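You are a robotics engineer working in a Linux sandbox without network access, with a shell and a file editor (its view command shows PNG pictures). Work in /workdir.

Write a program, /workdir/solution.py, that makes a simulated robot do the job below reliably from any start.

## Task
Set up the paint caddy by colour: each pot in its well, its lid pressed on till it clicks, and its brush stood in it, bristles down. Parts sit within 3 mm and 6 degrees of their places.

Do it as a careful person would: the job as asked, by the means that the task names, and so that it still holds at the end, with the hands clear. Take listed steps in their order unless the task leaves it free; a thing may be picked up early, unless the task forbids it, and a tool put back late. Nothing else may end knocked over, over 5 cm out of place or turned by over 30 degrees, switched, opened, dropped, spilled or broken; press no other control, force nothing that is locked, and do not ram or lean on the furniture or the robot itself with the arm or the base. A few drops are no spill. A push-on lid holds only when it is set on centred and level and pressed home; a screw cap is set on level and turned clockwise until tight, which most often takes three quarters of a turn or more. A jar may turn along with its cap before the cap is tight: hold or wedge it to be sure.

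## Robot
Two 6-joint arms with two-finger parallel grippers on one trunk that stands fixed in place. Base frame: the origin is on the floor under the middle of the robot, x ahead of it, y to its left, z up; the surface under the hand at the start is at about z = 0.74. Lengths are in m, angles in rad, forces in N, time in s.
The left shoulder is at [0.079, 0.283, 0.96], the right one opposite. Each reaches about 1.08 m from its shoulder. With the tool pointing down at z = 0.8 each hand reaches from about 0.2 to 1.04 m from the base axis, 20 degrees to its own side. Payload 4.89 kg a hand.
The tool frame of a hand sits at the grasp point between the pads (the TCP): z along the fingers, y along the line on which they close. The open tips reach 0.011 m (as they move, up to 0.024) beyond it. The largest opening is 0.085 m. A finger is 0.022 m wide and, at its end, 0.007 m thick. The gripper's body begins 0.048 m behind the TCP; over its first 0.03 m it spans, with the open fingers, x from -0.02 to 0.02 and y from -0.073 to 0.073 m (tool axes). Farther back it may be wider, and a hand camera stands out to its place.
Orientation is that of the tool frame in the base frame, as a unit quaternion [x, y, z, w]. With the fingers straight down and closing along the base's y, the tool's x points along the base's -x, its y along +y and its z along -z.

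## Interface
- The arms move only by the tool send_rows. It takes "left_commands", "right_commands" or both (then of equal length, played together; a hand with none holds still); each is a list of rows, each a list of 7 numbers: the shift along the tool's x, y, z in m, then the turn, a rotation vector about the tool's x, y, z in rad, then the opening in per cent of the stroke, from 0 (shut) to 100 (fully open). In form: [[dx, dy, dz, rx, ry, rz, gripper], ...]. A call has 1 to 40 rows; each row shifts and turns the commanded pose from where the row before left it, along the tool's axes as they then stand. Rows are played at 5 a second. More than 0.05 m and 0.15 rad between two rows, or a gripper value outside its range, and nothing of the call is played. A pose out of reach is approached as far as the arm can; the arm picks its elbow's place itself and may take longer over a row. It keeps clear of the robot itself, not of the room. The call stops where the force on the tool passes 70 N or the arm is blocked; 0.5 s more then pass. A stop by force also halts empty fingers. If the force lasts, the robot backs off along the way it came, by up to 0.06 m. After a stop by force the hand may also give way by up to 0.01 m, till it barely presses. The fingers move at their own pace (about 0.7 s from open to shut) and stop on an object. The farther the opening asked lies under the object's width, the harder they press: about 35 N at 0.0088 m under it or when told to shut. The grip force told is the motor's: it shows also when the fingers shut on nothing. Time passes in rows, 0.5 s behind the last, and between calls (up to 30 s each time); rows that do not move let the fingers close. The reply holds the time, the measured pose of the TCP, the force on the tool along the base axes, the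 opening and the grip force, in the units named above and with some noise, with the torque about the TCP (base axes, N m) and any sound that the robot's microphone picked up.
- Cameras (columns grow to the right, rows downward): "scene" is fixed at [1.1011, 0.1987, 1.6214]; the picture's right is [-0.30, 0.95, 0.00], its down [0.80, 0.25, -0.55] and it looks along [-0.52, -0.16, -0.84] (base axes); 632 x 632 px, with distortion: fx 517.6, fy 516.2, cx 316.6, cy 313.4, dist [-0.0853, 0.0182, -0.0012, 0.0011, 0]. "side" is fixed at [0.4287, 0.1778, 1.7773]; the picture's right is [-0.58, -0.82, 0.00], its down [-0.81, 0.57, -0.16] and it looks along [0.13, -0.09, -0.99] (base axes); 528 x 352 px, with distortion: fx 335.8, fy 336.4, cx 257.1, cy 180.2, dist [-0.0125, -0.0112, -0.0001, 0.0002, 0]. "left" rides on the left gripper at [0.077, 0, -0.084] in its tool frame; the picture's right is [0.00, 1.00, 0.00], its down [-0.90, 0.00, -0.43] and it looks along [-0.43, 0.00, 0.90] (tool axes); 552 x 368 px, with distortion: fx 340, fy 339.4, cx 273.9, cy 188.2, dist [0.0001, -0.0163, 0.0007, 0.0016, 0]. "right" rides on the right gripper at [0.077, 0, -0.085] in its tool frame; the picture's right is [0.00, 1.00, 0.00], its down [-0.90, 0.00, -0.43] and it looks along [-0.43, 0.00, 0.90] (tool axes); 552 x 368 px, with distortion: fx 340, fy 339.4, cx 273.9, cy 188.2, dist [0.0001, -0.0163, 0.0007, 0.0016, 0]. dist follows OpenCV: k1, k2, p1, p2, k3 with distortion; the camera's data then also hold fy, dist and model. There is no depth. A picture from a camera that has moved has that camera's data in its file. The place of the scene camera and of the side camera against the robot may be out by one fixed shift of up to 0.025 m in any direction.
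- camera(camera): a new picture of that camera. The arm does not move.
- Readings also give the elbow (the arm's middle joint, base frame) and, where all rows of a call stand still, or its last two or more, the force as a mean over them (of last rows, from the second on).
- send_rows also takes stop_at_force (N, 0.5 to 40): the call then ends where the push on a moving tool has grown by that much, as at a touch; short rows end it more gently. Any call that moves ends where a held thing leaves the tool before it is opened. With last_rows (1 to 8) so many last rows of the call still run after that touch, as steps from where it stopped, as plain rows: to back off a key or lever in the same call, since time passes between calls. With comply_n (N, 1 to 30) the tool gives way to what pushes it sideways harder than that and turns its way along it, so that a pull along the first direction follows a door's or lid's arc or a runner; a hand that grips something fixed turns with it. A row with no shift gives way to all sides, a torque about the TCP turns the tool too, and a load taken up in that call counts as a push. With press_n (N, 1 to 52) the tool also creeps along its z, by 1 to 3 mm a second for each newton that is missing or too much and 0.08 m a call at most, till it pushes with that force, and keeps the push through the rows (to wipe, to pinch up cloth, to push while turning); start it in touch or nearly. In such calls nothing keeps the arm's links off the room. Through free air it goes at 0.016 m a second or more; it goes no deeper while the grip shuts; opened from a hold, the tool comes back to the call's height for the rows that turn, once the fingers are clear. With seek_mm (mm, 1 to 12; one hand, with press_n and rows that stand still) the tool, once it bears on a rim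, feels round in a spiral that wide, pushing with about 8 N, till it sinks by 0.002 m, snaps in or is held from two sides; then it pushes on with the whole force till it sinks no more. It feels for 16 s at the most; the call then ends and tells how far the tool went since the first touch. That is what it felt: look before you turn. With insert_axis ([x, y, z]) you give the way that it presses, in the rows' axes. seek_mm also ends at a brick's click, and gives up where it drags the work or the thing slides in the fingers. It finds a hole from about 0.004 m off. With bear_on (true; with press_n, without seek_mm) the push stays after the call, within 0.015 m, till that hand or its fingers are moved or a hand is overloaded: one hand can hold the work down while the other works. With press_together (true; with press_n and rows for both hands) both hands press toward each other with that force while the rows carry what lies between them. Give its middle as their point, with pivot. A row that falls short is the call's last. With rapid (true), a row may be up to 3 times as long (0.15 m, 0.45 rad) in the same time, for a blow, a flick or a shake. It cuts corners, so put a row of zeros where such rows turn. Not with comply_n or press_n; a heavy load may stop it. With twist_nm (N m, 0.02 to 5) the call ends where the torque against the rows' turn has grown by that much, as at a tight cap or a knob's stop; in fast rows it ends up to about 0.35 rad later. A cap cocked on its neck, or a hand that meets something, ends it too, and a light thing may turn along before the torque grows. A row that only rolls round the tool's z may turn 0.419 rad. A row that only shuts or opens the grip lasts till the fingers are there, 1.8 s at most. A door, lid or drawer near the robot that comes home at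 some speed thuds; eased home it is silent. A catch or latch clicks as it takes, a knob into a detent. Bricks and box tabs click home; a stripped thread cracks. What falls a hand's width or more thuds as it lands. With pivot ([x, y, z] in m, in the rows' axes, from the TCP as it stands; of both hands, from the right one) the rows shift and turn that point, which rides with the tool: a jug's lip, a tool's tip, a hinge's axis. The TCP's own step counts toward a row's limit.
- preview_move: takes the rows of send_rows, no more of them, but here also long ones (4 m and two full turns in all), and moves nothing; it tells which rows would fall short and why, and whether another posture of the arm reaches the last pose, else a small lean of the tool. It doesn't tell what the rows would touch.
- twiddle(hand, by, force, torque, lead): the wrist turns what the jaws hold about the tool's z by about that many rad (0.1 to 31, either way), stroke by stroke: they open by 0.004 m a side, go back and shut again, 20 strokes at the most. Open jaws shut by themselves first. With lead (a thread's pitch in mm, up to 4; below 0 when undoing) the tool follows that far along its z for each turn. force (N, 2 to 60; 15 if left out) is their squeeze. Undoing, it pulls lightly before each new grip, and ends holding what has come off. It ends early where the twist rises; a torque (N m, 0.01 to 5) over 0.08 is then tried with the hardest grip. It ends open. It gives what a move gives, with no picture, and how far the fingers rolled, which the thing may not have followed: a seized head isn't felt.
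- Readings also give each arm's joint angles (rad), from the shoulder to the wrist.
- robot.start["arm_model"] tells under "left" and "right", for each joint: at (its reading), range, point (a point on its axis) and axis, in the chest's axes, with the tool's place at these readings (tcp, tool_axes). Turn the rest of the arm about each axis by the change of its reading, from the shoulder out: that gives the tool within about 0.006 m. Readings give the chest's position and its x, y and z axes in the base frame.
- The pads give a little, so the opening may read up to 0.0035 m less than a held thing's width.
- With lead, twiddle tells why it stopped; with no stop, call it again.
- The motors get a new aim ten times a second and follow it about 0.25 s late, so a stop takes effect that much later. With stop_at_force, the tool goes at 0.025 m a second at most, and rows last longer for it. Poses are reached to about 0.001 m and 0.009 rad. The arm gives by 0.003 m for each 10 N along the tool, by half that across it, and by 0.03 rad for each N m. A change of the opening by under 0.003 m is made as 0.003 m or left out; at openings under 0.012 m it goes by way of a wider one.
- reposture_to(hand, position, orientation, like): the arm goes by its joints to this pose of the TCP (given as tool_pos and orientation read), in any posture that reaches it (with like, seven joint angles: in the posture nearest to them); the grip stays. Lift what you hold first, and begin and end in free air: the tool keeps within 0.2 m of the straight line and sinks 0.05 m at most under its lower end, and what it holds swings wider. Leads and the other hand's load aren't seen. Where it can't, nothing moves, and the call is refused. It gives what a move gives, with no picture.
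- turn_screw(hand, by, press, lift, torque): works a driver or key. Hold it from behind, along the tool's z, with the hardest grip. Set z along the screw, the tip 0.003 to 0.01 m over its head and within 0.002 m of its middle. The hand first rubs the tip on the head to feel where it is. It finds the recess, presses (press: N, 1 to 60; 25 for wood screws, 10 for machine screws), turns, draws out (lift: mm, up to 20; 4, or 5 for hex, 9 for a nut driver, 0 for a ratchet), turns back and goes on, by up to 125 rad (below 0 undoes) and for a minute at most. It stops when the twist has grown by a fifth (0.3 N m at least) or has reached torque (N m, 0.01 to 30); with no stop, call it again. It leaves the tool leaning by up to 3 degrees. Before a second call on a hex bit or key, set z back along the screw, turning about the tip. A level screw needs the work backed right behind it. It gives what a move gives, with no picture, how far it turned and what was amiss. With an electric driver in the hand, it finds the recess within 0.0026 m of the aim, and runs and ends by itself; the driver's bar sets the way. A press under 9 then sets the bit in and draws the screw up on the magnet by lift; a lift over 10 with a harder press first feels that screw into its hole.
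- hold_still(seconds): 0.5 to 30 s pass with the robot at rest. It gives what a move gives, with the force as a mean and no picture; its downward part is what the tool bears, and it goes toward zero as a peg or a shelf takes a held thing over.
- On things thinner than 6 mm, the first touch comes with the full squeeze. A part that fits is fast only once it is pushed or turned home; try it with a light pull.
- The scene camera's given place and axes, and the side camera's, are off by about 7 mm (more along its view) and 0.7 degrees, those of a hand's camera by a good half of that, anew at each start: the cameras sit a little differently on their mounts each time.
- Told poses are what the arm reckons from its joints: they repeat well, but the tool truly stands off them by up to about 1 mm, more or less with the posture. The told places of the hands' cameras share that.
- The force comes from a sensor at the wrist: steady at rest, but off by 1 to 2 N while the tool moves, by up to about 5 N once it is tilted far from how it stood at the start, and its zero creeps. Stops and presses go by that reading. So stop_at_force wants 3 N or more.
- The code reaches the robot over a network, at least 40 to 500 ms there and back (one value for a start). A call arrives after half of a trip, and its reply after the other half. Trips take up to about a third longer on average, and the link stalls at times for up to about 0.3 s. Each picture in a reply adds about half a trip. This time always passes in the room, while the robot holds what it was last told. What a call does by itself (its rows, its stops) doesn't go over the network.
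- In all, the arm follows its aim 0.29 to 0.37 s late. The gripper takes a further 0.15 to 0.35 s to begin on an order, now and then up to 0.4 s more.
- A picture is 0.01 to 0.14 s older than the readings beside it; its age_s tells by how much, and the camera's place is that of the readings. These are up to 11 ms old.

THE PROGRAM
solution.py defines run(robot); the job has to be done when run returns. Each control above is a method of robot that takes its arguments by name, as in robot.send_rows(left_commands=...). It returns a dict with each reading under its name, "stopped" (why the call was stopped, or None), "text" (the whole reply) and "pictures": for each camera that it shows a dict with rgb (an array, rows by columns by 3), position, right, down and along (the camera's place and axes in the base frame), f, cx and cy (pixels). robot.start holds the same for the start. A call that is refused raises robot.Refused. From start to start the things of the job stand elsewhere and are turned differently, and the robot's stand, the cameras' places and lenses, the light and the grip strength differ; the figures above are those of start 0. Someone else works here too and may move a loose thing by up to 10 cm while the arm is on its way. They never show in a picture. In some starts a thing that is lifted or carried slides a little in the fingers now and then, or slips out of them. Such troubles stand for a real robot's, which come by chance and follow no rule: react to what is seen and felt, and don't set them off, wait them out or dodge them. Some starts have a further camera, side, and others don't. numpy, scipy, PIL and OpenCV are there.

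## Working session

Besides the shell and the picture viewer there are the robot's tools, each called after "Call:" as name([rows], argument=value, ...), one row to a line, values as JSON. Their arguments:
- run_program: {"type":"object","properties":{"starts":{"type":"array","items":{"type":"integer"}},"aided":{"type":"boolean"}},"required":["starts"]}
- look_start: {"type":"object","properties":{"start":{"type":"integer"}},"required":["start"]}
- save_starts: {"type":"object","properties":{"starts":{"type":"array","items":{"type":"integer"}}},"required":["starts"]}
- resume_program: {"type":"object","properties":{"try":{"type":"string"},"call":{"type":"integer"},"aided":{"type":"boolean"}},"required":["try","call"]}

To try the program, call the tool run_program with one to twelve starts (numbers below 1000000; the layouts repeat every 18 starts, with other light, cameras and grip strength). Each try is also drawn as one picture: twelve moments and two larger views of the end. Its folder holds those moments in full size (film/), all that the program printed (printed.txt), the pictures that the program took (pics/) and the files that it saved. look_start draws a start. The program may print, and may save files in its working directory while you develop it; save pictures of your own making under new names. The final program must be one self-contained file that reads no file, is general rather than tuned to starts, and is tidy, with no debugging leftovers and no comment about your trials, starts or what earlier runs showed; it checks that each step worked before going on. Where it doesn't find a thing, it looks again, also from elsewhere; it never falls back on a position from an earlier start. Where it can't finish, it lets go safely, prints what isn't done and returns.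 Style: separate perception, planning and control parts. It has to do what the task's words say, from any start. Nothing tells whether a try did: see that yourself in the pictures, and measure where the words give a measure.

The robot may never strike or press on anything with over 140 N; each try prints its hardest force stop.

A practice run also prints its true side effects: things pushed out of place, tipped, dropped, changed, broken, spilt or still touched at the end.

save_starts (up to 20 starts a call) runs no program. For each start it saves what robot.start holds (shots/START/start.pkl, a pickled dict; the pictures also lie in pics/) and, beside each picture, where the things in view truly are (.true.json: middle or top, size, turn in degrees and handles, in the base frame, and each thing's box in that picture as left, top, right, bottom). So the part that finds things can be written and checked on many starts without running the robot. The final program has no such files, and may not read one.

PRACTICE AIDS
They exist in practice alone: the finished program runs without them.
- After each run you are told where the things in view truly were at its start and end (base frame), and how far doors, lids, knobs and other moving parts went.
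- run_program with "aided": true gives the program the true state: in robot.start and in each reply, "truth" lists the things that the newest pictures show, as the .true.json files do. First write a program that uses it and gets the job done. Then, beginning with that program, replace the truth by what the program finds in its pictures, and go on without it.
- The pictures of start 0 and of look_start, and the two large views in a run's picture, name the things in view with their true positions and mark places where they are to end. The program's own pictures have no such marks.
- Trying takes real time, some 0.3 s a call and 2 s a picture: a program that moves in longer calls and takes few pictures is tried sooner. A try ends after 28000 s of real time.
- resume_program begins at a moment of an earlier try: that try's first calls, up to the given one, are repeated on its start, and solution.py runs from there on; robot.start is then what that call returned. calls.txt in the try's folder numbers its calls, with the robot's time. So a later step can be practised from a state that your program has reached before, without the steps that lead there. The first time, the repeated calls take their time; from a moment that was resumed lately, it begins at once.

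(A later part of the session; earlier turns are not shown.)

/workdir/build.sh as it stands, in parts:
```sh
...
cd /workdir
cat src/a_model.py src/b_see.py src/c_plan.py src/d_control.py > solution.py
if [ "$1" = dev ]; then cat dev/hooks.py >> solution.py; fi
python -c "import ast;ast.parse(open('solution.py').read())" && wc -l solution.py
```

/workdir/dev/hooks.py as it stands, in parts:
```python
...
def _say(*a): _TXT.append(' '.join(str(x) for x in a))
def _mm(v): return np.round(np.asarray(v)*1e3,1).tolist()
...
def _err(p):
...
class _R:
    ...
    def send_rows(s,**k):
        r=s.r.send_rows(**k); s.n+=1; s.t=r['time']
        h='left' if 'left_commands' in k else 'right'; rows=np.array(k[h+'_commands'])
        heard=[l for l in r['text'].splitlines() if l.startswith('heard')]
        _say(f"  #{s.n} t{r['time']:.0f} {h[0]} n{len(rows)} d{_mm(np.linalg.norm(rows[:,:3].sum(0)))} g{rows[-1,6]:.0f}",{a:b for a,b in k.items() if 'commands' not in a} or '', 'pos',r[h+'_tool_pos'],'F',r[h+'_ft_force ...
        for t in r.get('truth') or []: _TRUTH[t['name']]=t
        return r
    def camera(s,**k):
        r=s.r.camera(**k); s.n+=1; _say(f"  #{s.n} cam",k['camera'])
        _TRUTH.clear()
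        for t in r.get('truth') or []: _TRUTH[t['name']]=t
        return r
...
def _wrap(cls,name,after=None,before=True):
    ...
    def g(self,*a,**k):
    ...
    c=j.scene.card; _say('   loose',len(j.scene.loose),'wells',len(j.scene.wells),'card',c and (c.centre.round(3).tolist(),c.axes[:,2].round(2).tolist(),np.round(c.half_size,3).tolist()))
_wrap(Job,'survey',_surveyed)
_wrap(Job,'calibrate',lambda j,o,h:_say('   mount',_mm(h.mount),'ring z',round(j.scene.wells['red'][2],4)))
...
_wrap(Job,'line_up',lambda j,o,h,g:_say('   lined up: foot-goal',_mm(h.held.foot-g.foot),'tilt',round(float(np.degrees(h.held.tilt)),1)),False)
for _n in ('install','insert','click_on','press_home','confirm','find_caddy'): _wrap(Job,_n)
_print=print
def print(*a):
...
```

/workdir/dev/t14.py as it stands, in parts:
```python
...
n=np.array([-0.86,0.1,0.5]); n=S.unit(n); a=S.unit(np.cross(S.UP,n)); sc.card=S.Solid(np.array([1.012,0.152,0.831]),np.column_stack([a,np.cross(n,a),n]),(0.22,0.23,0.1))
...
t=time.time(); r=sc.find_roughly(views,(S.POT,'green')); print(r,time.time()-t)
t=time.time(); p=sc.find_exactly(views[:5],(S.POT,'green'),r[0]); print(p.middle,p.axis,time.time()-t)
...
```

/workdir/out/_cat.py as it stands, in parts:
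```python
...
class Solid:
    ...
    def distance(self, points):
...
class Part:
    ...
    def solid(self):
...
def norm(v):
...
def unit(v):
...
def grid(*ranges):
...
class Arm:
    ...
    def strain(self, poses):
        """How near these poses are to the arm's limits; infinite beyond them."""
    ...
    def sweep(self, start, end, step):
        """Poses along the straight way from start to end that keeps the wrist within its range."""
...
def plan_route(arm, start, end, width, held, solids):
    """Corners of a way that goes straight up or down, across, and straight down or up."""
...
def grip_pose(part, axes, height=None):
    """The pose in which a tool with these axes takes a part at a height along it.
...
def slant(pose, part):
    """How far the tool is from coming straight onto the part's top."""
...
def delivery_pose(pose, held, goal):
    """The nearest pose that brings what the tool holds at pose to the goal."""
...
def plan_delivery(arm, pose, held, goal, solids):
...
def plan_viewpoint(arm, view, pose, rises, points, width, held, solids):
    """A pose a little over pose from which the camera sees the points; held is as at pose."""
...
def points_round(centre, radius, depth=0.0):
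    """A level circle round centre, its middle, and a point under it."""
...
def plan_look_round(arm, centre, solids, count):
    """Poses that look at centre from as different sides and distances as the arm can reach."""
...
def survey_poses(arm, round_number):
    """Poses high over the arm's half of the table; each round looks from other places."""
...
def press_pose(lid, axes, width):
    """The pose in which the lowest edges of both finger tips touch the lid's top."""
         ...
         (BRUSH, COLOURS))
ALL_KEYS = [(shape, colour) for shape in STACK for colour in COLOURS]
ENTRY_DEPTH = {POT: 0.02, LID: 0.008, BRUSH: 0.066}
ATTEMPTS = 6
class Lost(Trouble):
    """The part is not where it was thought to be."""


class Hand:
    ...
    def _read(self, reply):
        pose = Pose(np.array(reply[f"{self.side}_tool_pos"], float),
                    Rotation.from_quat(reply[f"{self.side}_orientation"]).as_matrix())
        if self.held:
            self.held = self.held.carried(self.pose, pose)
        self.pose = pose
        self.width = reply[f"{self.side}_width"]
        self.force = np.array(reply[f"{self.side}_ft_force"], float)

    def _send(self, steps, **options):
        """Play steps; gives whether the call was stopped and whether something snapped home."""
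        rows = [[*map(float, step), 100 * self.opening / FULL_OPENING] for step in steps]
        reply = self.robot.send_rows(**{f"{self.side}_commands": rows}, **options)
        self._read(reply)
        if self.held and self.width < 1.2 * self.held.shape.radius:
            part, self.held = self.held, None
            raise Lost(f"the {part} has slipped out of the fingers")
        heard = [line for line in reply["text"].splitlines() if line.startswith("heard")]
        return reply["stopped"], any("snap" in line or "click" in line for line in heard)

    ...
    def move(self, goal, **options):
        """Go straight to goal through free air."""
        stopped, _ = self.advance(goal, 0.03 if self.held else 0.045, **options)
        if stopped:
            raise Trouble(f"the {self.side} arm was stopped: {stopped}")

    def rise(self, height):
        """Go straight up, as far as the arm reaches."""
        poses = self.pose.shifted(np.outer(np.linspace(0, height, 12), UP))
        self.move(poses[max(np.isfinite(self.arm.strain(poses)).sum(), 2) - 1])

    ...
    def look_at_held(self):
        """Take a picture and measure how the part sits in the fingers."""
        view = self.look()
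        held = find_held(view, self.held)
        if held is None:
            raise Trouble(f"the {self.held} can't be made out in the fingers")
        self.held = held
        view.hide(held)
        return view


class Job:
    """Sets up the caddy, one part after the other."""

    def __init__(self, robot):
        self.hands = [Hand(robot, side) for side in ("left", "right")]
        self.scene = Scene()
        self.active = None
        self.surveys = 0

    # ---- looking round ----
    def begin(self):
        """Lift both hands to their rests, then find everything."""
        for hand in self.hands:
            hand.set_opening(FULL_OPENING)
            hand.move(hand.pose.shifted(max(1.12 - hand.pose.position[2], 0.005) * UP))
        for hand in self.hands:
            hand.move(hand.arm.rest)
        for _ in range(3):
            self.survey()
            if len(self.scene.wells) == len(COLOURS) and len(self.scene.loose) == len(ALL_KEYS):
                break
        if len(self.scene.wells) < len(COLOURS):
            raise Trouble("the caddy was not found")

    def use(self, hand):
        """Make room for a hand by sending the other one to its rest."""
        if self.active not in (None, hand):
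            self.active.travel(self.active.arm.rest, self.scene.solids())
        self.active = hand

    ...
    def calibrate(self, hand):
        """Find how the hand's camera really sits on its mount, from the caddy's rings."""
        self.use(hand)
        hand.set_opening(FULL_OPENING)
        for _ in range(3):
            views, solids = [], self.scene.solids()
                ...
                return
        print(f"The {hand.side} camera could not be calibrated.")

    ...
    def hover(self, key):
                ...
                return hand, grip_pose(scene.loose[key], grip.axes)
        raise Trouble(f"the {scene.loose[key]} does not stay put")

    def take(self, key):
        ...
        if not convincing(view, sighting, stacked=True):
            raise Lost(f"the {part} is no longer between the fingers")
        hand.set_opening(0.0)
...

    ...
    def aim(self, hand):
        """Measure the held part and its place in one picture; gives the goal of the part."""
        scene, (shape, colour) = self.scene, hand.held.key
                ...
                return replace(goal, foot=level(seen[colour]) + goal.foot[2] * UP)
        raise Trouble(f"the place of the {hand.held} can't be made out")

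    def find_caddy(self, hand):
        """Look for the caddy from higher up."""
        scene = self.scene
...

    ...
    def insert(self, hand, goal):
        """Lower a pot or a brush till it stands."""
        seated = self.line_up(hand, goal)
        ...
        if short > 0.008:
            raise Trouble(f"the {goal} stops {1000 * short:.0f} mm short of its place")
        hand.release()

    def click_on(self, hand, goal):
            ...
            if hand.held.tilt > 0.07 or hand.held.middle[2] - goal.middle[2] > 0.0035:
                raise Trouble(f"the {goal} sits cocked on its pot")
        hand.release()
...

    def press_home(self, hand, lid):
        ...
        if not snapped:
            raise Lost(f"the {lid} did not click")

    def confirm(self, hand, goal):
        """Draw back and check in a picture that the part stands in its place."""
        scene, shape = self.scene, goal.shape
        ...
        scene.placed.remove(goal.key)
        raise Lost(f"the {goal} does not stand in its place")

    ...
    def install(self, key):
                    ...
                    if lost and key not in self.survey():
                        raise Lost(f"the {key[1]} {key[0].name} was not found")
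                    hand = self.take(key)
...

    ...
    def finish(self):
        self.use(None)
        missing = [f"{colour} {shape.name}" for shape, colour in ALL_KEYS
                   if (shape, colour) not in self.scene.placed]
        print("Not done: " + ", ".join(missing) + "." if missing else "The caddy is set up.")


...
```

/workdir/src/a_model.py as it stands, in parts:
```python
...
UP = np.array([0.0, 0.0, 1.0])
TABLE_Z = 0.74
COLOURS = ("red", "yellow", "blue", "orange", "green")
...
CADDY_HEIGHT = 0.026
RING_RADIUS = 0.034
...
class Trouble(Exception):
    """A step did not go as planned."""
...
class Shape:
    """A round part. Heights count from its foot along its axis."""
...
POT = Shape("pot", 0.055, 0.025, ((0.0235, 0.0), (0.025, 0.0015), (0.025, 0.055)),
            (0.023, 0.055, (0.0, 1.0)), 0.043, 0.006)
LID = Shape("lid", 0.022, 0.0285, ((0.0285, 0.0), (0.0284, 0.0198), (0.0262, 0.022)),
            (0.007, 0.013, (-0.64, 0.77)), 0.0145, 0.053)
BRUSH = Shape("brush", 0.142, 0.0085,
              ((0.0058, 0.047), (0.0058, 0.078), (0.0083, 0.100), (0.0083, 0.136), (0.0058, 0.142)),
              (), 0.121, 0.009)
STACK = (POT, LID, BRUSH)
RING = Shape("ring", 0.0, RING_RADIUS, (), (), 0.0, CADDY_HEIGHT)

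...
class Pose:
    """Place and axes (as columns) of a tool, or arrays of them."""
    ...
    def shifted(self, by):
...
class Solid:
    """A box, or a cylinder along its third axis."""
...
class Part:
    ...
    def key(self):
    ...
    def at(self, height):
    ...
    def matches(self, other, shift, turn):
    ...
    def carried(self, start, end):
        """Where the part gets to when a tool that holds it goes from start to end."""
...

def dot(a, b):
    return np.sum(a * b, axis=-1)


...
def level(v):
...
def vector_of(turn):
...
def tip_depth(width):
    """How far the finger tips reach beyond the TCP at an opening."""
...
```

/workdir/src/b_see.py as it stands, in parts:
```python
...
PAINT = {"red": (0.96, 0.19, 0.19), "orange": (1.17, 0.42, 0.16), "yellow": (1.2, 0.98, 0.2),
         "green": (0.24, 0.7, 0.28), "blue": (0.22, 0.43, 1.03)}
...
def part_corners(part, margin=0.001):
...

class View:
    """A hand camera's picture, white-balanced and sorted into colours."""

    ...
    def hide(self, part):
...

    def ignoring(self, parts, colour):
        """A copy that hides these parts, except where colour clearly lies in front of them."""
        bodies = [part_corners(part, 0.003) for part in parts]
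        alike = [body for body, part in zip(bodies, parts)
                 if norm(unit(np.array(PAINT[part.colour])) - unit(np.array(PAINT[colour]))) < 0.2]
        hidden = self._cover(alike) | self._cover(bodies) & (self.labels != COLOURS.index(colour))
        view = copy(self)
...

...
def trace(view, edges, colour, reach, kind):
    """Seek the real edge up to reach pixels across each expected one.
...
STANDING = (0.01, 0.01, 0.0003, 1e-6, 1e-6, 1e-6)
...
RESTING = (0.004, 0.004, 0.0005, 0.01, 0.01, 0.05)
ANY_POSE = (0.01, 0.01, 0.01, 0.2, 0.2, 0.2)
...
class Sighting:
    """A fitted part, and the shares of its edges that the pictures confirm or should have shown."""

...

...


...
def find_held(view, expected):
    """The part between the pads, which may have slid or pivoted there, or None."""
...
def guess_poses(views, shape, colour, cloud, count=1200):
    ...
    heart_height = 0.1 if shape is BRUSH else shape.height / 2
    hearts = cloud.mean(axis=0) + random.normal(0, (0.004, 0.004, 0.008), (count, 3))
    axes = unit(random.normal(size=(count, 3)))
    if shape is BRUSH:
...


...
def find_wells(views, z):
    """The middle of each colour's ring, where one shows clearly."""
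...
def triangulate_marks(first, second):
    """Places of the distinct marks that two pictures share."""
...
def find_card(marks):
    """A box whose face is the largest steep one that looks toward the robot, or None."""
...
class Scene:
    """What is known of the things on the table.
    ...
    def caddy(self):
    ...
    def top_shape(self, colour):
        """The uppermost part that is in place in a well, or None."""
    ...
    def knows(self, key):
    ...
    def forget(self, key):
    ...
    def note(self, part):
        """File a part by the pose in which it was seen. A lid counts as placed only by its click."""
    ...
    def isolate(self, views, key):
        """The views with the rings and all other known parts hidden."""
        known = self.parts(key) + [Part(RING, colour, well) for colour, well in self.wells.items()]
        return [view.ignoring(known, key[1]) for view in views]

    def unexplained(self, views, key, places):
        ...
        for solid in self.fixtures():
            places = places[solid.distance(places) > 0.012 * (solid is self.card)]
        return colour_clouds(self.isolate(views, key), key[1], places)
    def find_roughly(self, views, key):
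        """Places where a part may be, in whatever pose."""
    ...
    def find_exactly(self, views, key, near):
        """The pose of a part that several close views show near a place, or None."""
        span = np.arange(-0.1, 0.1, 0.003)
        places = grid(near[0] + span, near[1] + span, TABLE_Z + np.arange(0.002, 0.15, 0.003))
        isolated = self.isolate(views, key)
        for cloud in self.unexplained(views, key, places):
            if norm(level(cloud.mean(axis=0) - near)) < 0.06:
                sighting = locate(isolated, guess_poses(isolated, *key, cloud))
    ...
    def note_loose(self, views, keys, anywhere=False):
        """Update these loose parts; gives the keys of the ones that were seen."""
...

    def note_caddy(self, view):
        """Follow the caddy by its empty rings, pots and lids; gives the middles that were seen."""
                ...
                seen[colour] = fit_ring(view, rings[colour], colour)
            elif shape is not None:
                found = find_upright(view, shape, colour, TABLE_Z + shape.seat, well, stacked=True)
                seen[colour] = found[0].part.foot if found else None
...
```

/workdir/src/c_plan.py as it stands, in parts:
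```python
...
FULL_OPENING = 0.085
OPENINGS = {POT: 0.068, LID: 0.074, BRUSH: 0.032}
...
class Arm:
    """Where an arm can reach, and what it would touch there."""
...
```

View /workdir/out/m.png

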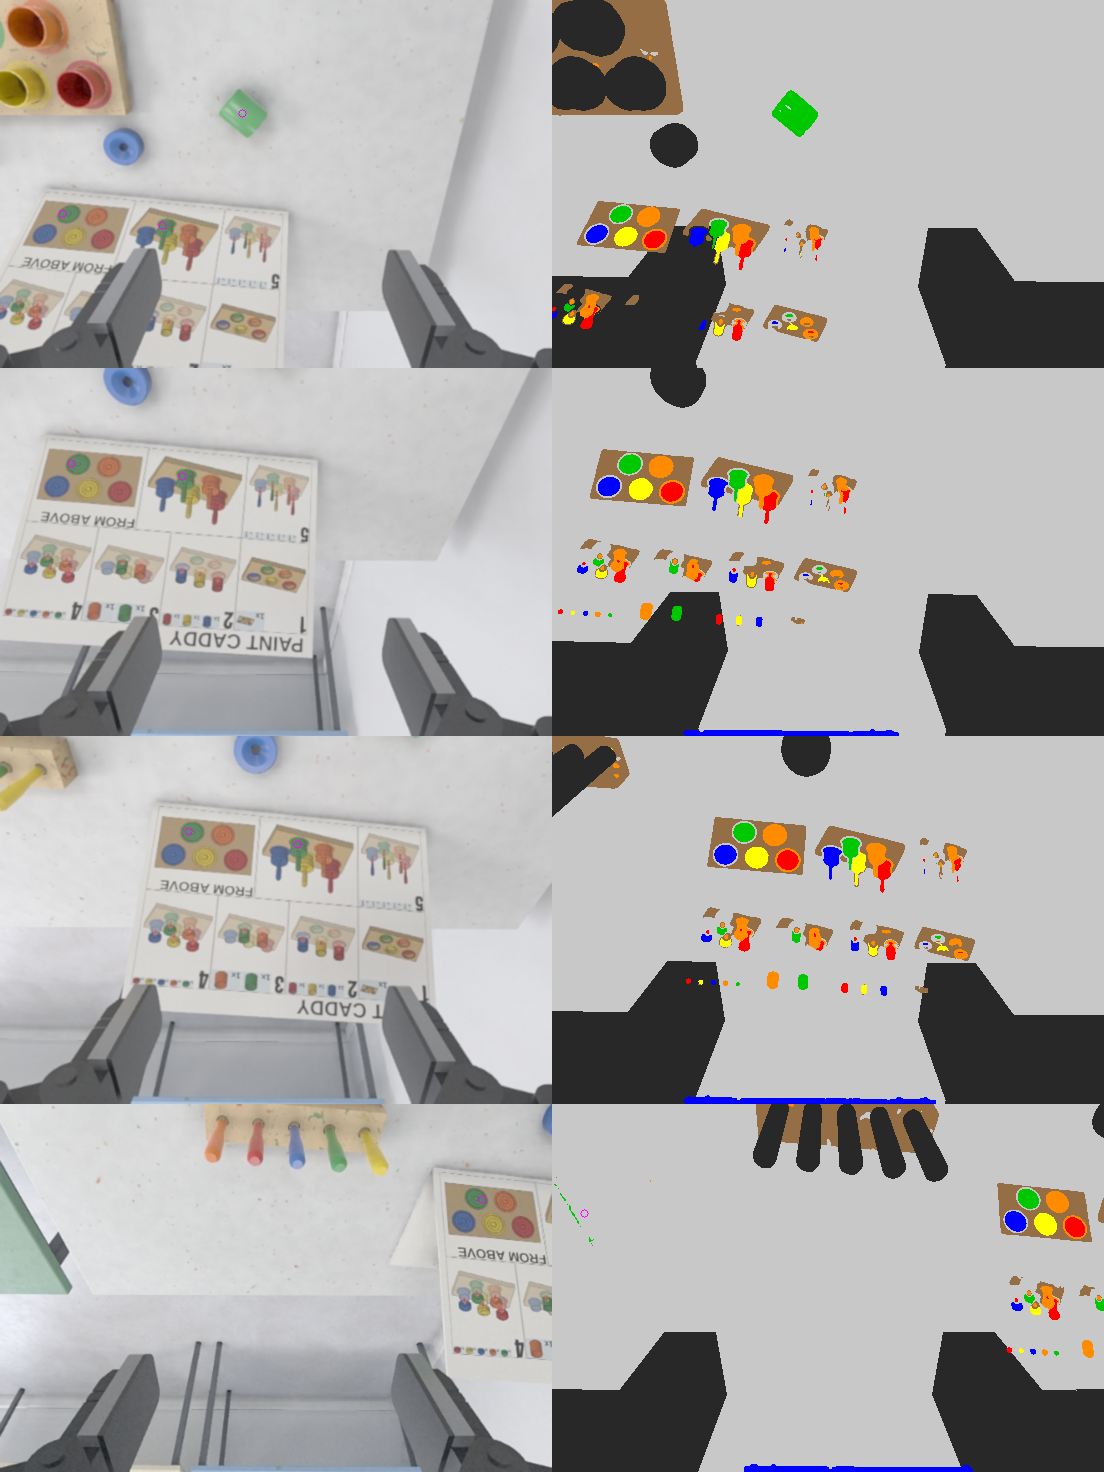

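```bash
cd /workdir; python - <<'EOF'
def sub(f,a,b,n=1):
    s=open(f).read(); assert s.count(a)>=1,(f,a); open(f,'w').write(s.replace(a,b,n))
B='src/b_see.py'
sub(B,'''    def ignoring(self, parts, colour):
        """A copy that hides these parts, except where colour clearly lies in front of them."""
        bodies = [part_corners(part, 0.003) for part in parts]
        alike = [body for body, part in zip(bodies, parts)
                 if norm(unit(np.array(PAINT[part.colour])) - unit(np.array(PAINT[colour]))) < 0.2]
''','''    def ignoring(self, parts, card, colour):
        """A copy that hides the card, and these parts except where colour lies in front of them."""
        bodies = [part_corners(part, 0.003) for part in parts]
        alike = [body for body, part in zip(bodies, parts)
                 if norm(unit(np.array(PAINT[part.colour])) - unit(np.array(PAINT[colour]))) < 0.2]
        alike += [face_points(card)] if card else []
''')
sub(B,'''class View:''','''def face_points(card):
    shares = grid(np.linspace(-1, 1, 7), np.linspace(-1, 1, 41), [1])
    points = card.centre + shares * card.half_size @ card.axes.T
    return points[points[:, 2] > TABLE_Z + 0.005]


class View:''')
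sub(B,"view.ignoring(known, key[1])","view.ignoring(known, self.card, key[1])")
sub(B,"places = places[solid.distance(places) > 0.012 * (solid is self.card)]","places = places[solid.distance(places) > 0]")
sub(B,'"""The views with the rings and all other known parts hidden."""','"""The views with the card, the rings and all other known parts hidden."""')
EOF
cd dev; python t14.py
```

```text
10 4 0 {'name': 'green paint pot', 'centre': [0.686, 0.306, 0.765], 'size': [0.05, 0.05, 0.055], 'yaw': 139.0, 'tilt': 90, 'foot_top_z': [0.734, 0.796]}
[array([0.68460925, 0.30857841, 0.77992031]), array([0.66567568, 0.30248649, 0.84424324])] 0.5749435424804688
[0.68763619 0.30910827 0.76572324] [-0.62707005 -0.77482984 -0.08013654] 0.9095098972320557
left 20.960769056773874 0.13963794708251953
[0.67978509 0.29940718 0.77332359] [ 0.44577011  0.55080926 -0.705619  ] 0.8635188843329807 (array([0.66852877, 0.30089893, 0.77933082]), array([-0.75594638, -0.0796765 , -0.64976667])) green pot
right 22.114087937983967 0.09584522247314453
[0.67978509 0.29940718 0.77332359] [ 0.44577011  0.55080926 -0.705619  ] 0.8635188843329807 (array([ 0.64822356, -0.44243332,  0.77933082]), array([-0.72889426,  0.21567666, -0.64976667])) green pot
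red pot [[9.0, -15.0, 29.0]]
yellow pot [[3.0, 3.0, 34.0]]
blue pot [[5.0, 15.0, 33.0]]
orange pot [[3.0, -15.0, 31.0]]
red lid [[1.0, 2.0, 25.0]]
yellow lid [[1.0, 2.0, 17.0], [-7.0, -2.0, 96.0]]
blue lid [[1.0, -1.0, 13.0], [-31.0, 14.0, 65.0]]
orange lid [[7.0, 4.0, 28.0]]
green lid [[6.0, -0.0, 23.0], [10.0, -4.0, 85.0]]
red brush [[14.0, -2.0, 16.0], [51.0, -36.0, -53.0]]
yellow brush [[2.0, -1.0, 12.0], [48.0, -73.0, -52.0]]
blue brush [[14.0, 1.0, 5.0], [55.0, -27.0, -59.0]]
orange brush [[14.0, -5.0, 4.0]]
green brush [[2.0, -1.0, 23.0], [50.0, -29.0, -51.0]]
```

View /workdir/out/m.png

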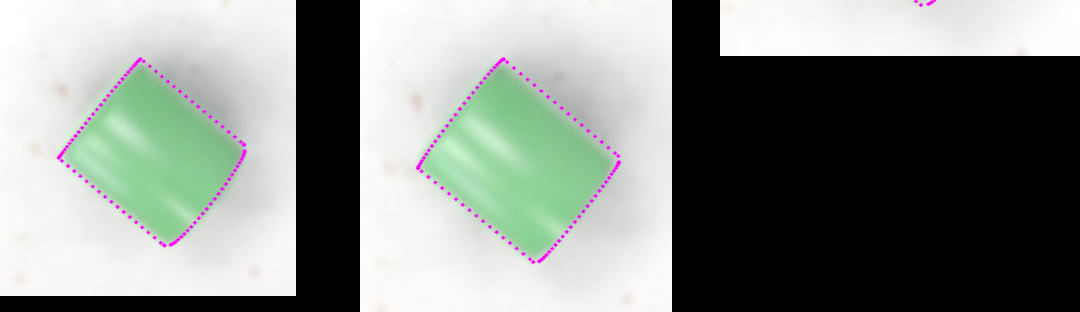

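```bash
cd /workdir; cat > src/d_control.py <<'EOF'


# =============================================================================================
# Control
# =============================================================================================

STEPS = ((POT, ("red", "yellow", "blue")), (POT, ("green", "orange")), (LID, COLOURS),
         (BRUSH, COLOURS))
ALL_KEYS = [(shape, colour) for shape in STACK for colour in COLOURS]
ENTRY_DEPTH = {POT: 0.02, LID: 0.008, BRUSH: 0.066}
PRESS_OPENING, PRESS_FORCE = 0.036, 36
ATTEMPTS = 10


class Lost(Trouble):
    """A part is not where it was thought to be."""

    def __init__(self, part, how):
        super().__init__(f"the {part} {how}")
        self.part = part


class Hand:
    """Moves one arm, works its gripper, takes its pictures and listens for clicks."""

    def __init__(self, robot, side):
        self.robot, self.side, self.arm = robot, side, Arm(side)
        self.mount = np.zeros(6)
        self.held = self.taken_from = None
        self.clicked = False
        self._read(robot.start)
        self.opening = min(self.width, FULL_OPENING)
        self.view = View(robot.start["pictures"][side], self.pose, self.width, self.mount)

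    def _read(self, reply):
        pose = Pose(np.array(reply[f"{self.side}_tool_pos"], float),
                    Rotation.from_quat(reply[f"{self.side}_orientation"]).as_matrix())
        if self.held:
            self.held = self.held.carried(self.pose, pose)
        self.pose = pose
        self.width = reply[f"{self.side}_width"]

    def _listen(self, reply):
        heard = [line for line in reply["text"].splitlines() if line.startswith("heard")]
        self.clicked |= any("snap" in line or "click" in line for line in heard)

    def _send(self, steps, **options):
        """Play steps; gives why the call was stopped, or None."""
        rows = [[*map(float, step), 100 * self.opening / FULL_OPENING] for step in steps]
        reply = self.robot.send_rows(**{f"{self.side}_commands": rows}, **options)
        self._read(reply)
        self._listen(reply)
        let_go = "left the tool" in (reply["stopped"] or "")
        if self.held and (let_go or self.width < 1.1 * self.held.shape.radius):
            part, self.held = self.held, None
            raise Lost(part, "has slipped out of the fingers")
        return reply["stopped"]

    def advance(self, goal, step, **options):
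        """Go straight toward goal; gives why the move was stopped, or None."""
        path = self.arm.sweep(self.pose, goal, step)
        inverse = np.swapaxes(path.axes[:-1], 1, 2)
        steps = np.c_[(inverse @ np.diff(path.position, axis=0)[..., None])[..., 0],
                      vector_of(inverse @ path.axes[1:])]
        stopped = None
        while len(steps) and not stopped:
            stopped, steps = self._send(steps[:40], **options), steps[40:]
        return stopped

    def move(self, goal, **options):
        """Go straight to goal through free air."""
        for _ in range(2):
            stopped = self.advance(goal, 0.03 if self.held else 0.045, **options)
            if stopped:
                raise Trouble(f"the {self.side} hand has met something on its way")
            if self.is_at(goal, 0.004, 0.03):
                return
        raise Trouble(f"the {self.side} hand does not reach where it is sent")

    def is_at(self, pose, shift, turn):
        return (norm(pose.position - self.pose.position) < shift
                and norm(vector_of(pose.axes @ self.pose.axes.T)) < turn)

    def rise(self, height):
        """Go straight up, as far as the arm reaches."""
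        poses = self.pose.shifted(np.outer(np.linspace(0, height, 12), UP))
        self.move(poses[max(np.isfinite(self.arm.strain(poses)).sum(), 2) - 1])

    def travel(self, goal, solids):
        for corner in plan_route(self.arm, self.pose, goal, self.width, self.held, solids):
            if not self.is_at(corner, 0.002, 0.015):
                self.move(corner)

    def set_opening(self, opening):
        if opening != self.opening:
            self.opening = opening
            self._send(np.zeros((1, 6)))

    def release(self):
        shape, self.held = self.held.shape, None
        self.set_opening(OPENINGS[shape])

    def look(self):
        reply = self.robot.camera(camera=self.side)
        self._listen(reply)
        self.view = View(reply["pictures"][self.side], self.pose, self.width, self.mount,
                         self.view.white)
        return self.view

    def look_at_held(self):
        """Take a picture and measure how the part sits in the fingers."""
        view = self.look()
        held = find_held(view, self.held)
        if held is None:
            raise Trouble(f"the {self.held} can't be made out in the fingers")
        self.held = held
        view.hide(held)
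        return view


class Job:
    """Sets up the caddy, one part after the other."""

    def __init__(self, robot):
        self.hands = [Hand(robot, side) for side in ("left", "right")]
        self.mishaps = (Trouble, robot.Refused)
        self.scene = Scene()
        self.active = None
        self.last_seen = {}
        self.surveys = 0

    # ---- looking round ----

    def begin(self):
        """Lift both hands to their rests, then find everything."""
        for hand in self.hands:
            hand.set_opening(FULL_OPENING)
            hand.move(hand.pose.shifted(max(1.12 - hand.pose.position[2], 0.005) * UP))
        for hand in self.hands:
            hand.move(hand.arm.rest)
        for _ in range(3):
            self.scene.note_layout(self.survey())
            if len(self.scene.wells) == len(COLOURS) and len(self.scene.loose) == len(ALL_KEYS):
                break
        if len(self.scene.wells) < len(COLOURS):
            raise Trouble("the caddy was not found")

    def use(self, hand):
        """Make room for a hand by sending the other one to its rest."""
        if self.active not in (None, hand):
            self.active.travel(self.active.arm.rest, self.scene.solids())
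        self.active = hand

    def look_from(self, hand, poses, solids):
        self.use(hand)
        views = []
        for pose in poses:
            hand.travel(pose, solids)
            hand.set_opening(FULL_OPENING)
            views.append(hand.look())
        return views

    def survey(self):
        """Pictures of the whole table from high up, each time from other places."""
        self.surveys += 1
        return [view for hand in sorted(self.hands, key=lambda hand: hand is not self.active)
                for view in self.look_from(hand, survey_poses(hand.arm, self.surveys - 1),
                                           self.scene.solids())]

    def look_round(self, place, count=4):
        """Pictures of a place from several sides."""
        hand = min(self.hands, key=lambda hand: norm(place - hand.arm.base)
                   + 0.08 * (hand is not self.active))
        solids = self.scene.solids()
        unseen = Solid(place, np.eye(3), (0.06, 0.04), cylinder=True)
        return self.look_from(hand, plan_look_round(hand.arm, place, solids + [unseen], count), solids)

    def calibrate(self, hand):
        """Find how the hand's camera really sits on its mount, from the caddy's rings."""
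        scene = self.scene
        for _ in range(3):
            poses = plan_look_round(hand.arm, scene.caddy.centre + 0.013 * UP, scene.solids(), 6)
            views = self.look_from(hand, poses, scene.solids())
            scene.note_caddy(views[-1])
            mount, wells, confirmed = calibrate(views, scene.wells)
            if confirmed.min() > 0.7:
                hand.mount, scene.wells = mount, wells
                return
        print(f"The {hand.side} camera could not be calibrated.")

    def search(self, key):
        """Find a part in whatever pose: round where it was last, and then all over the table."""
        scene = self.scene
        places = [self.last_seen.pop(key)] if key in self.last_seen else []
        surveyed = False
        for _ in range(6):
            if not places and not surveyed:
                views, surveyed = self.survey(), True
                scene.note_loose(views, list(scene.loose), anywhere=True)
                places = scene.find_roughly(views, key) + [scene.goal(*key).middle]
            if not places:
                break
            place = places.pop(0)
            place = level(place) + min(place[2], TABLE_Z + 0.04) * UP
            views = self.look_round(place)
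            scene.note_loose(views, list(scene.loose))
            part = scene.find_exactly(views, key, place)
            if part:
                scene.note(part)
                return
            places = [other for other in scene.find_roughly(views, key)[:1]
                      if norm(level(other - place)) > 0.04] + places
        raise Trouble(f"the {key[1]} {key[0].name} was not found")

    # ---- taking a part ----

    def choose_hand(self, part, plan):
        """The hand for which a planner finds the cheaper way, and that way."""
        goal, solids = self.scene.goal(*part.key), self.scene.solids(part.key)
        options = [(hand, *plan(hand.arm, part, goal, solids)) for hand in self.hands]
        hand, cost, *way = min(options, key=lambda o: o[1] + 0.3 * (o[0] is not self.active))
        if np.isinf(cost):
            raise Lost(part, "can't be gripped where it was seen")
        self.use(hand)
        return hand, *way

    def hover(self, key):
        """Bring a hand over a loose part till a picture confirms the plan; gives hand and grip."""
        scene, shape = self.scene, key[0]
        for _ in range(4):
            before = dict(scene.loose)
            hand, grip = self.choose_hand(before[key], plan_grip)
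            points = points_round(before[key].at(shape.height), shape.radius + 0.012, shape.height / 2)
            viewpoint = plan_viewpoint(hand.arm, hand.view, grip, (0.09, 0.11, 0.14), points,
                                       OPENINGS[shape], None, scene.solids())
            hand.travel(viewpoint, scene.solids())
            hand.set_opening(OPENINGS[shape])
            if key not in scene.note_loose([hand.look()], list(scene.loose)):
                raise Lost(before[key], "is not where it was")
            if all(norm(scene.loose[k].foot - before[k].foot) < 0.012 for k in before):
                return hand, grip_pose(scene.loose[key], grip.axes)
        raise Trouble(f"the {scene.loose[key]} does not stay put")

    def grasp(self, hand, part, grip):
        """Come down round a part, see that it is still there, close on it and lift it."""
        shape = part.shape
        over = part_corners(part)[:, 2].max() + 0.03 - (grip.position[2] - tip_depth(hand.width))
        hand.travel(grip.shifted(over * UP), self.scene.solids())
        hand.set_opening(OPENINGS[shape])
        for height in (0.006, 0.0):
            if hand.advance(grip.shifted(height * UP), 0.045, stop_at_force=5):
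                raise Lost(part, "or something else is in the fingers' way")
        sighting = fit_part([hand.look()], part, RESTING, reaches=(12, 8, 4, 2.5))
        if sighting.score < 0.4 or not sighting.part.matches(part, 0.007, 0.15):
            raise Lost(part, "is no longer between the fingers")
        hand.set_opening(0.0)
        if not 2 * shape.profile[0][0] - 0.004 < hand.width < 2 * shape.radius + 0.004:
            hand.set_opening(OPENINGS[shape])
            raise Lost(part, "is not in the closed fingers")
        hand.held = hand.taken_from = centred(sighting.part, hand.pose)
        self.scene.forget(part.key)
        hand.rise(0.06 if shape is BRUSH else 0.03)

    def take(self, key):
        hand, grip = self.hover(key)
        self.grasp(hand, self.scene.loose[key], grip)

    def retrieve(self, key):
        """Take up a stray part, and set it down more handily if it can't go to its place at once."""
        part = self.scene.astray[key]
        hand, grip, put, resting = self.choose_hand(part, plan_retrieval)
        self.grasp(hand, part, grip)
        if resting:
            self.set_down(hand, put, resting)

    def set_down(self, hand, put, resting):
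        """Lower the held part till it rests on something, let go and draw back."""
        depth = 0.06 if resting.shape is BRUSH else 0.025
        hand.travel(put.shifted(depth * UP), self.scene.solids())
        hand.held = find_held(hand.look(), hand.held) or hand.held
        put = delivery_pose(hand.pose, hand.held, resting)
        if not hand.advance(put.shifted(0.008 * UP), 0.004, stop_at_force=4):
            hand.advance(put.shifted(-0.004 * UP), 0.001, stop_at_force=4)
        self.last_seen[resting.key] = hand.held.middle
        hand.release()
        hand.rise(0.07)

    def put_back(self, hand):
        pose = plan_delivery(hand.arm, hand.pose, hand.held, hand.taken_from, self.scene.solids())
        self.set_down(hand, pose, hand.taken_from)

    # ---- putting it in its place ----

    def aim(self, hand):
        """Measure the held part and its place in one picture; gives the goal of the part."""
        scene, (shape, colour) = self.scene, hand.held.key
        for _ in range(4):
            goal, solids = scene.goal(shape, colour), scene.solids()
            entry = replace(goal, foot=goal.at(ENTRY_DEPTH[shape]))
            pose = plan_delivery(hand.arm, hand.pose, hand.held, goal, solids)
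            pose = pose.shifted(entry.foot - goal.foot)
            points = points_round(entry.foot, RING_RADIUS + 0.004 * (shape is POT))
            viewpoint = plan_viewpoint(hand.arm, hand.view, pose, (0.03, 0.045, 0.06, 0.09), points,
                                       hand.width, entry, solids)
            hand.travel(viewpoint, solids)
            seen = scene.note_caddy(hand.look_at_held())
            if colour not in seen:
                self.find_caddy(hand)
            elif norm(level(seen[colour] - goal.foot)) < 0.012 and hand.held.tilt < 0.1:
                return replace(goal, foot=level(seen[colour]) + goal.foot[2] * UP)
        raise Trouble(f"the place of the {hand.held} can't be made out")

    def find_caddy(self, hand):
        """Look for the caddy from higher up."""
        scene = self.scene
        for pose in survey_poses(hand.arm, 1)[::-1]:
            hand.travel(pose, scene.solids())
            if len(scene.note_caddy(hand.look_at_held())) > 1:
                return

    def line_up(self, hand, goal):
        """Come down in steps till the part hangs just over its place; gives the final pose."""
        depth = ENTRY_DEPTH[goal.shape]
        seated = delivery_pose(hand.pose, hand.held, goal)
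        hand.travel(seated.shifted((depth + 0.03) * UP), self.scene.solids())
        hand.move(seated.shifted((depth + 0.014) * UP), stop_at_force=5)
        for _ in range(3):
            for height in (0.009, 0.004):
                hand.move(seated.shifted((depth + height) * UP), stop_at_force=5)
            if norm(level(hand.held.foot - goal.foot)) < (0.001 if goal.shape is BRUSH else 0.0006):
                break
        return seated

    def insert(self, hand, goal):
        """Lower a pot or a brush till it stands."""
        seated = self.line_up(hand, goal)
        if goal.shape is BRUSH:
            hand.advance(seated.shifted(0.01 * UP), 0.0025, stop_at_force=6)
        if hand.held.foot[2] - goal.foot[2] < 0.03:
            hand.advance(seated.shifted(-0.0025 * UP), 0.0012, stop_at_force=6)
        short = hand.held.foot[2] - goal.foot[2]
        if short > 0.008:
            raise Trouble(f"the {goal} stops {1000 * short:.0f} mm short of its place")
        hand.release()

    def click_on(self, hand, goal):
        """Set a lid level on its pot and press it till it is heard to click."""
        seated = self.line_up(hand, goal)
        hand.clicked = False
        hand.advance(seated.shifted(-0.005 * UP), 0.001, stop_at_force=10)
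        hand.look_at_held()
        cocked = hand.held.tilt > 0.07 or hand.held.middle[2] - goal.middle[2] > 0.004
        if cocked and not hand.clicked:
            raise Trouble(f"the {goal} sits cocked on its pot")
        hand.release()
        touch = press_pose(goal, hand.pose.axes, PRESS_OPENING)
        for _ in range(2):
            hand.rise(touch.position[2] + 0.015 - hand.pose.position[2])
            hand.set_opening(PRESS_OPENING)
            hand.move(touch.shifted(0.008 * UP), stop_at_force=5)
            hand.advance(touch.shifted(-0.022 * UP), 0.001, stop_at_force=PRESS_FORCE)
            if hand.clicked:
                return
        raise Lost(goal, "did not click")

    def confirm(self, hand, goal):
        """Draw back and check in a picture that the part stands in its place."""
        scene, shape = self.scene, goal.shape
        start = hand.pose
        hand.rise(0.04)
        scene.placed.add(goal.key)
        points = points_round(goal.at(shape.height), shape.radius + 0.012, shape.height / 2)
        for rises in ((0.05, 0.07), (0.09, 0.12)):
            hand.travel(plan_viewpoint(hand.arm, hand.view, start, rises, points, hand.width, None,
                                       scene.solids()), scene.solids())
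            if scene.shows_placed([hand.look()], goal):
                return
        if not scene.shows_placed(self.look_round(goal.at(0.04)), goal):
            raise Lost(goal, "does not stand in its place")

    # ---- the whole job ----

    def bring(self, key):
        """Take a part toward its place, from whatever state it is in."""
        scene = self.scene
        if not (self.active.held or scene.knows(key)):
            self.search(key)
        if key in scene.astray:
            self.retrieve(key)
        elif key in scene.loose:
            self.take(key)
        hand = self.active
        if hand.held:
            goal = self.aim(hand)
            (self.click_on if goal.shape is LID else self.insert)(hand, goal)
            self.confirm(hand, goal)

    def attempt(self, step, *arguments):
        """Run a step; gives whether it went without a mishap."""
        try:
            step(*arguments)
            return True
        except self.mishaps as mishap:
            print(f"Setback: {mishap}.")
            if isinstance(mishap, Lost):
                self.scene.forget(mishap.part.key)
                self.last_seen[mishap.part.key] = mishap.part.middle
            return False

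    def install(self, key):
        for number in range(ATTEMPTS):
            if key in self.scene.placed:
                return
            if not self.attempt(self.bring, key):
                self.attempt(self.active.rise, 0.07)
                if self.active.held and number % 3 == 2:
                    self.attempt(self.put_back, self.active)
        self.let_go()

    def let_go(self):
        hand = self.active
        if hand and hand.held and not self.attempt(self.put_back, hand) and hand.held:
            hand.advance(hand.pose.shifted((TABLE_Z - hand.held.lowest) * UP), 0.004, stop_at_force=4)
            hand.release()
            hand.rise(0.07)

    def inspect(self):
        """Look at the finished caddy from several sides, and strike off what is not in place."""
        scene = self.scene
        views = self.look_round(scene.caddy.centre + 0.05 * UP, 5)
        for colour in COLOURS:
            shape = scene.top_shape(colour)
            if shape and not scene.shows_placed(views, scene.goal(shape, colour)):
                raise Lost(scene.goal(shape, colour), "is no longer in its place")

    def do(self):
        self.begin()
        for hand in self.hands[::-1]:
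            self.attempt(self.calibrate, hand)
        for _ in range(3):
            for shape, colours in STEPS:
                for colour in sorted(colours, key=lambda colour: -self.scene.wells[colour][0]):
                    if self.scene.top_shape(colour) is (None, *STACK)[STACK.index(shape)]:
                        self.install((shape, colour))
            if self.attempt(self.inspect):
                return

    def finish(self):
        self.attempt(self.let_go)
        self.attempt(self.use, None)
        missing = [f"{colour} {shape.name}" for shape, colour in ALL_KEYS
                   if (shape, colour) not in self.scene.placed]
        print("Not done: " + ", ".join(missing) + "." if missing else "The caddy is set up.")


def run(robot):
    job = Job(robot)
    job.attempt(job.do)
    job.finish()
EOF
python - <<'EOF'
def sub(f,a,b,n=1):
    s=open(f).read(); assert s.count(a)>=1,(f,a); open(f,'w').write(s.replace(a,b,n))
A='src/a_model.py';B='src/b_see.py'; D='src/d_control.py'
sub(D,'ALL_KEYS = [(shape, colour) for shape in STACK for colour in COLOURS]\n','')
sub(A,'RING = Shape(','ALL_KEYS = [(shape, colour) for shape in STACK for colour in COLOURS]\nRING = Shape(')
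sub(A,'def dot(a, b):','''def centred(part, tool):
    """A part as it sits once the pads have closed on it."""
    closing = tool.axes[:, 1]
    axis = unit(part.axis - dot(part.axis, closing) * closing)
    middle = part.middle - dot(part.middle - tool.position, closing) * closing
    return replace(part, foot=middle - part.shape.height / 2 * axis, axis=axis)


def dot(a, b):''')
sub(B,'''    def note_caddy(''','''    def note_layout(self, views):
        """Find the caddy, the loose parts, the rack and the card in a survey."""
        self.wells.update(find_wells(views, TABLE_Z + CADDY_HEIGHT))
        self.note_loose(views, [key for key in ALL_KEYS if key[0] is BRUSH])
        marks = np.vstack([triangulate_marks(*pair) for pair in zip(views, views[1:])])
        for solid in self.solids():
            marks = marks[solid.distance(marks) > 0.015]
        self.card = find_card(marks) or self.card
        self.note_loose(views, ALL_KEYS, anywhere=True)

    def shows_placed(self, views, goal):
        """Whether the views show a part standing at its goal."""
        if goal.shape is BRUSH:
            views = self.isolate(views, goal.key)
        sighting = fit_part(views, goal, STANDING if len(views) == 1 else ANY_POSE)
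        return (sighting.part.matches(goal, 0.005, 0.1)
                and (sighting.outline > 0.5 if goal.shape is BRUSH else sighting.mouth > 0.55))

    def note_caddy(''')
sub(B,"            elif shape is not None:\n","            elif shape in (POT, LID):\n")
sub(B,'''        sighting = fit_part(views, goal, STANDING''','''        sighting = fit_part(views, goal, STANDING''')
sub(B,'''    hearts = cloud.mean(axis=0) + random.normal(0, (0.004, 0.004, 0.008), (count, 3))
''','''    hearts = cloud.mean(axis=0) + random.normal(0, 0.004, (count, 3))
    hearts[:, 2] = random.uniform(cloud[:, 2].min(), cloud[:, 2].mean() + 0.005, count)
''')
sub(B,'''        return sighting and sighting.part
''','') if 'return sighting and' in open(B).read() else None
sub(B,'''        places = grid(near[0] + span, near[1] + span, TABLE_Z + np.arange(0.002, 0.15, 0.003))
''','''        goal = self.goal(*key)
        if norm(level(goal.foot - near)) < 0.06 and self.shows_placed(views, goal):
            return goal
        places = grid(near[0] + span, near[1] + span, TABLE_Z + np.arange(0.002, 0.15, 0.003))
''')
sub(B,'''        span = np.arange(-0.1, 0.1, 0.003)
        goal = self.goal(*key)
        if norm(level(goal.foot - near)) < 0.06 and self.shows_placed(views, goal):
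            return goal
''','''        goal = self.goal(*key)
        if norm(level(goal.foot - near)) < 0.06 and self.shows_placed(views, goal):
            return goal
        span = np.arange(-0.1, 0.1, 0.003)
''')
H='dev/hooks.py'
sub(H,"_wrap(Job,'survey',_surveyed)","_wrap(Job,'survey',lambda j,o:_say('   endsurvey'))\n_wrap(Job,'begin',_surveyed)")
sub(H,"for _n in ('install','insert','click_on','press_home','confirm','find_caddy'): _wrap(Job,_n)",'''for _n in ('install','insert','click_on','confirm','find_caddy','search','retrieve','set_down','put_back','look_round','inspect'): _wrap(Job,_n)
_wrap(Scene,'note',lambda s,o,p:_say('   noted',p,p.middle.round(3),p.axis.round(2),'astray' if p.key in s.astray else 'loose' if p.key in s.loose else 'placed',_err(p)),False)
_wrap(Scene,'find_roughly',lambda s,o,*a:_say('   rough',[q.round(3).tolist() for q in o]),False)
_fp=fit_part; _LAST=[]
def fit_part(*a,**k):
    s=_fp(*a,**k); _LAST[:]=[s]+_LAST[:3]; return s
def _sg(s): return f'o{s.outline:.2f} m{s.mouth:.2f} x{s.mouth_missing:.2f} tilt {np.degrees(s.part.tilt):.1f} {_err(s.part)}'
_wrap(Scene,'shows_placed',lambda s,o,v,g:_say('   placed?',g,o,len(v),_sg(_LAST[0]),'off',_mm(_LAST[0].part.middle-g.middle)),False)
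_wrap(Scene,'find_exactly',lambda s,o,*a:_say('   exactly',o,*[_sg(x) for x in _LAST[:2]]),False)
_wrap(Job,'grasp',lambda j,o,h,p,g:_say('   grasped',_sg(_LAST[0]),'slant',round(float(np.degrees(slant(g,p))))),False)''')
sub(H,'''        _TRUTH.clear()
''','')
sub(H,'''_say(f"  #{s.n} cam",k['camera'])''','''_say(f"  #{s.n} cam",k['camera'],*[l for l in r['text'].splitlines() if l.startswith('heard')])''')
sub(H,"r['stopped'] or '',*heard)","*heard,(r['stopped'] or '').replace('the force on the tool changed by as much as was asked','FORCE').split(';')[0])")
EOF
cat > dev/tr.sh <<'EOF'
#!/bin/bash
# compact trace: skip survey internals and plain moves
awk '/^survey/{s=1;print} /^   endsurvey/{s=0;next} !s' /workdir/runs/$1/trace.txt | grep -v -E "^  #.* cam [a-z]*$" | grep -E -v "^  #[0-9]+ t[0-9]+ [lr] n[0-9]+ d[0-9.]+ g[0-9]+  pos .* [0-9.]+ $" | grep -v -E "stop_at_force': 5\} pos .* [0-9.]+ $" | sed -e "s/stopped in row \([0-9]*\) ([a-z]* hand):/STOP r\1/" -e "s/{'stop_at_force': \([0-9]*\)}/sf\1/" | cut -c1-${2:-150}
EOF
./build.sh dev; python -m pyflakes solution.py 2>/dev/null | head; cd dev; python t14.py | head -4
```

```text
1853 solution.py
10 4 0 {'name': 'green paint pot', 'centre': [0.686, 0.306, 0.765], 'size': [0.05, 0.05, 0.055], 'yaw': 139.0, 'tilt': 90, 'foot_top_z': [0.734, 0.796]}
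[array([0.68460925, 0.30857841, 0.77992031]), array([0.66567568, 0.30248649, 0.84424324])] 0.5928819179534912
[0.68765064 0.30911323 0.76571379] [-0.6267449  -0.7750717  -0.08034113] 0.983910322189331
left 20.960990904743866 0.15037131309509277
```

Call:
run_program(starts=[0], aided=true)

```text
start 0: the program ran to its end; ended at 1096 s after 722 calls; force stops 0; side effects: none; picture: runs/014_start0/film.png
truly, at the start (base frame, m): paint caddy middle [0.61, 0.0, 0.753], turned -90.0 degrees; red paint pot middle [0.549, 0.217, 0.767], turned -107.0 degrees; red chubby brush middle [0.745, -0.291, 0.817], turned -95.0 degrees; yellow paint pot middle [0.748, 0.211, 0.767], turned -67.0 degrees; yellow chubby brush middle [0.755, -0.159, 0.817], turned -95.0 degrees; blue paint pot middle [0.489, -0.19, 0.767], turned -159.0 degrees; blue chubby brush middle [0.748, -0.247, 0.817], turned -95.0 degrees; orange paint pot middle [0.671, 0.26, 0.767], turned -9.0 degrees; orange chubby brush middle [0.741, -0.334, 0.817], turned -95.0 degrees; green paint pot middle [0.579, 0.368, 0.767], turned 83.0 degrees; green chubby brush middle [0.752, -0.203, 0.817], turned -95.0 degrees; red funnel lid middle [0.574, -0.325, 0.751], turned -125.0 degrees; yellow funnel lid middle [0.59, -0.213, 0.751], turned 164.0 degrees; blue funnel lid middle [0.743, 0.116, 0.751], turned -13.0 degrees; orange funnel lid middle [0.472, -0.332, 0.751], turned 6.0 degrees; green funnel lid middle [0.466, 0.29, 0.751], turned -84.0 degrees
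truly, at the end (base frame, m): paint caddy middle [0.61, 0.0, 0.753], turned -90.0 degrees; red paint pot middle [0.647, 0.089, 0.773], turned -113.0 degrees; red chubby brush middle [0.647, 0.089, 0.821], turned -147.0 degrees; yellow paint pot middle [0.648, -0.001, 0.773], turned -80.0 degrees; yellow chubby brush middle [0.647, -0.001, 0.821], turned -154.0 degrees; blue paint pot middle [0.648, -0.089, 0.773], turned -158.0 degrees; blue chubby brush middle [0.647, -0.09, 0.821], turned -154.0 degrees; orange paint pot middle [0.573, 0.044, 0.773], turned -32.0 degrees; orange chubby brush middle [0.737, -0.335, 0.817], turned -67.0 degrees; green paint pot middle [0.572, -0.044, 0.773], turned 47.0 degrees; green chubby brush middle [0.572, -0.043, 0.821], turned -81.0 degrees; red funnel lid middle [0.647, 0.089, 0.804], turned -87.0 degrees; yellow funnel lid middle [0.648, -0.001, 0.804], turned 150.0 degrees; blue funnel lid middle [0.648, -0.089, 0.804], turned -36.0 degrees; orange funnel lid middle [0.573, 0.044, 0.804], turned 43.0 degrees; green funnel lid middle [0.572, -0.044, 0.804], turned -113.0 degrees
Setback: the yellow lid has slipped out of the fingers.
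Setback: the red brush does not stand in its place.
Setback: the orange brush can't be made out in the fingers.
Setback: the orange brush can't be made out in the fingers.
Setback: the orange brush can't be made out in the fingers.
Setback: the orange brush can't be made out in the fingers.
Setback: the orange brush can't be made out in the fingers.
Setback: the orange brush can't be made out in the fingers.
Setback: the orange brush can't be made out in the fingers.
Setback: the orange brush can't be made out in the fingers.
Setback: the orange brush can't be made out in the fingers.
Setback: the orange brush can't be made out in the fingers.
Not done: orange brush.
calls 722 robot time 1095.5 cpu 34
```

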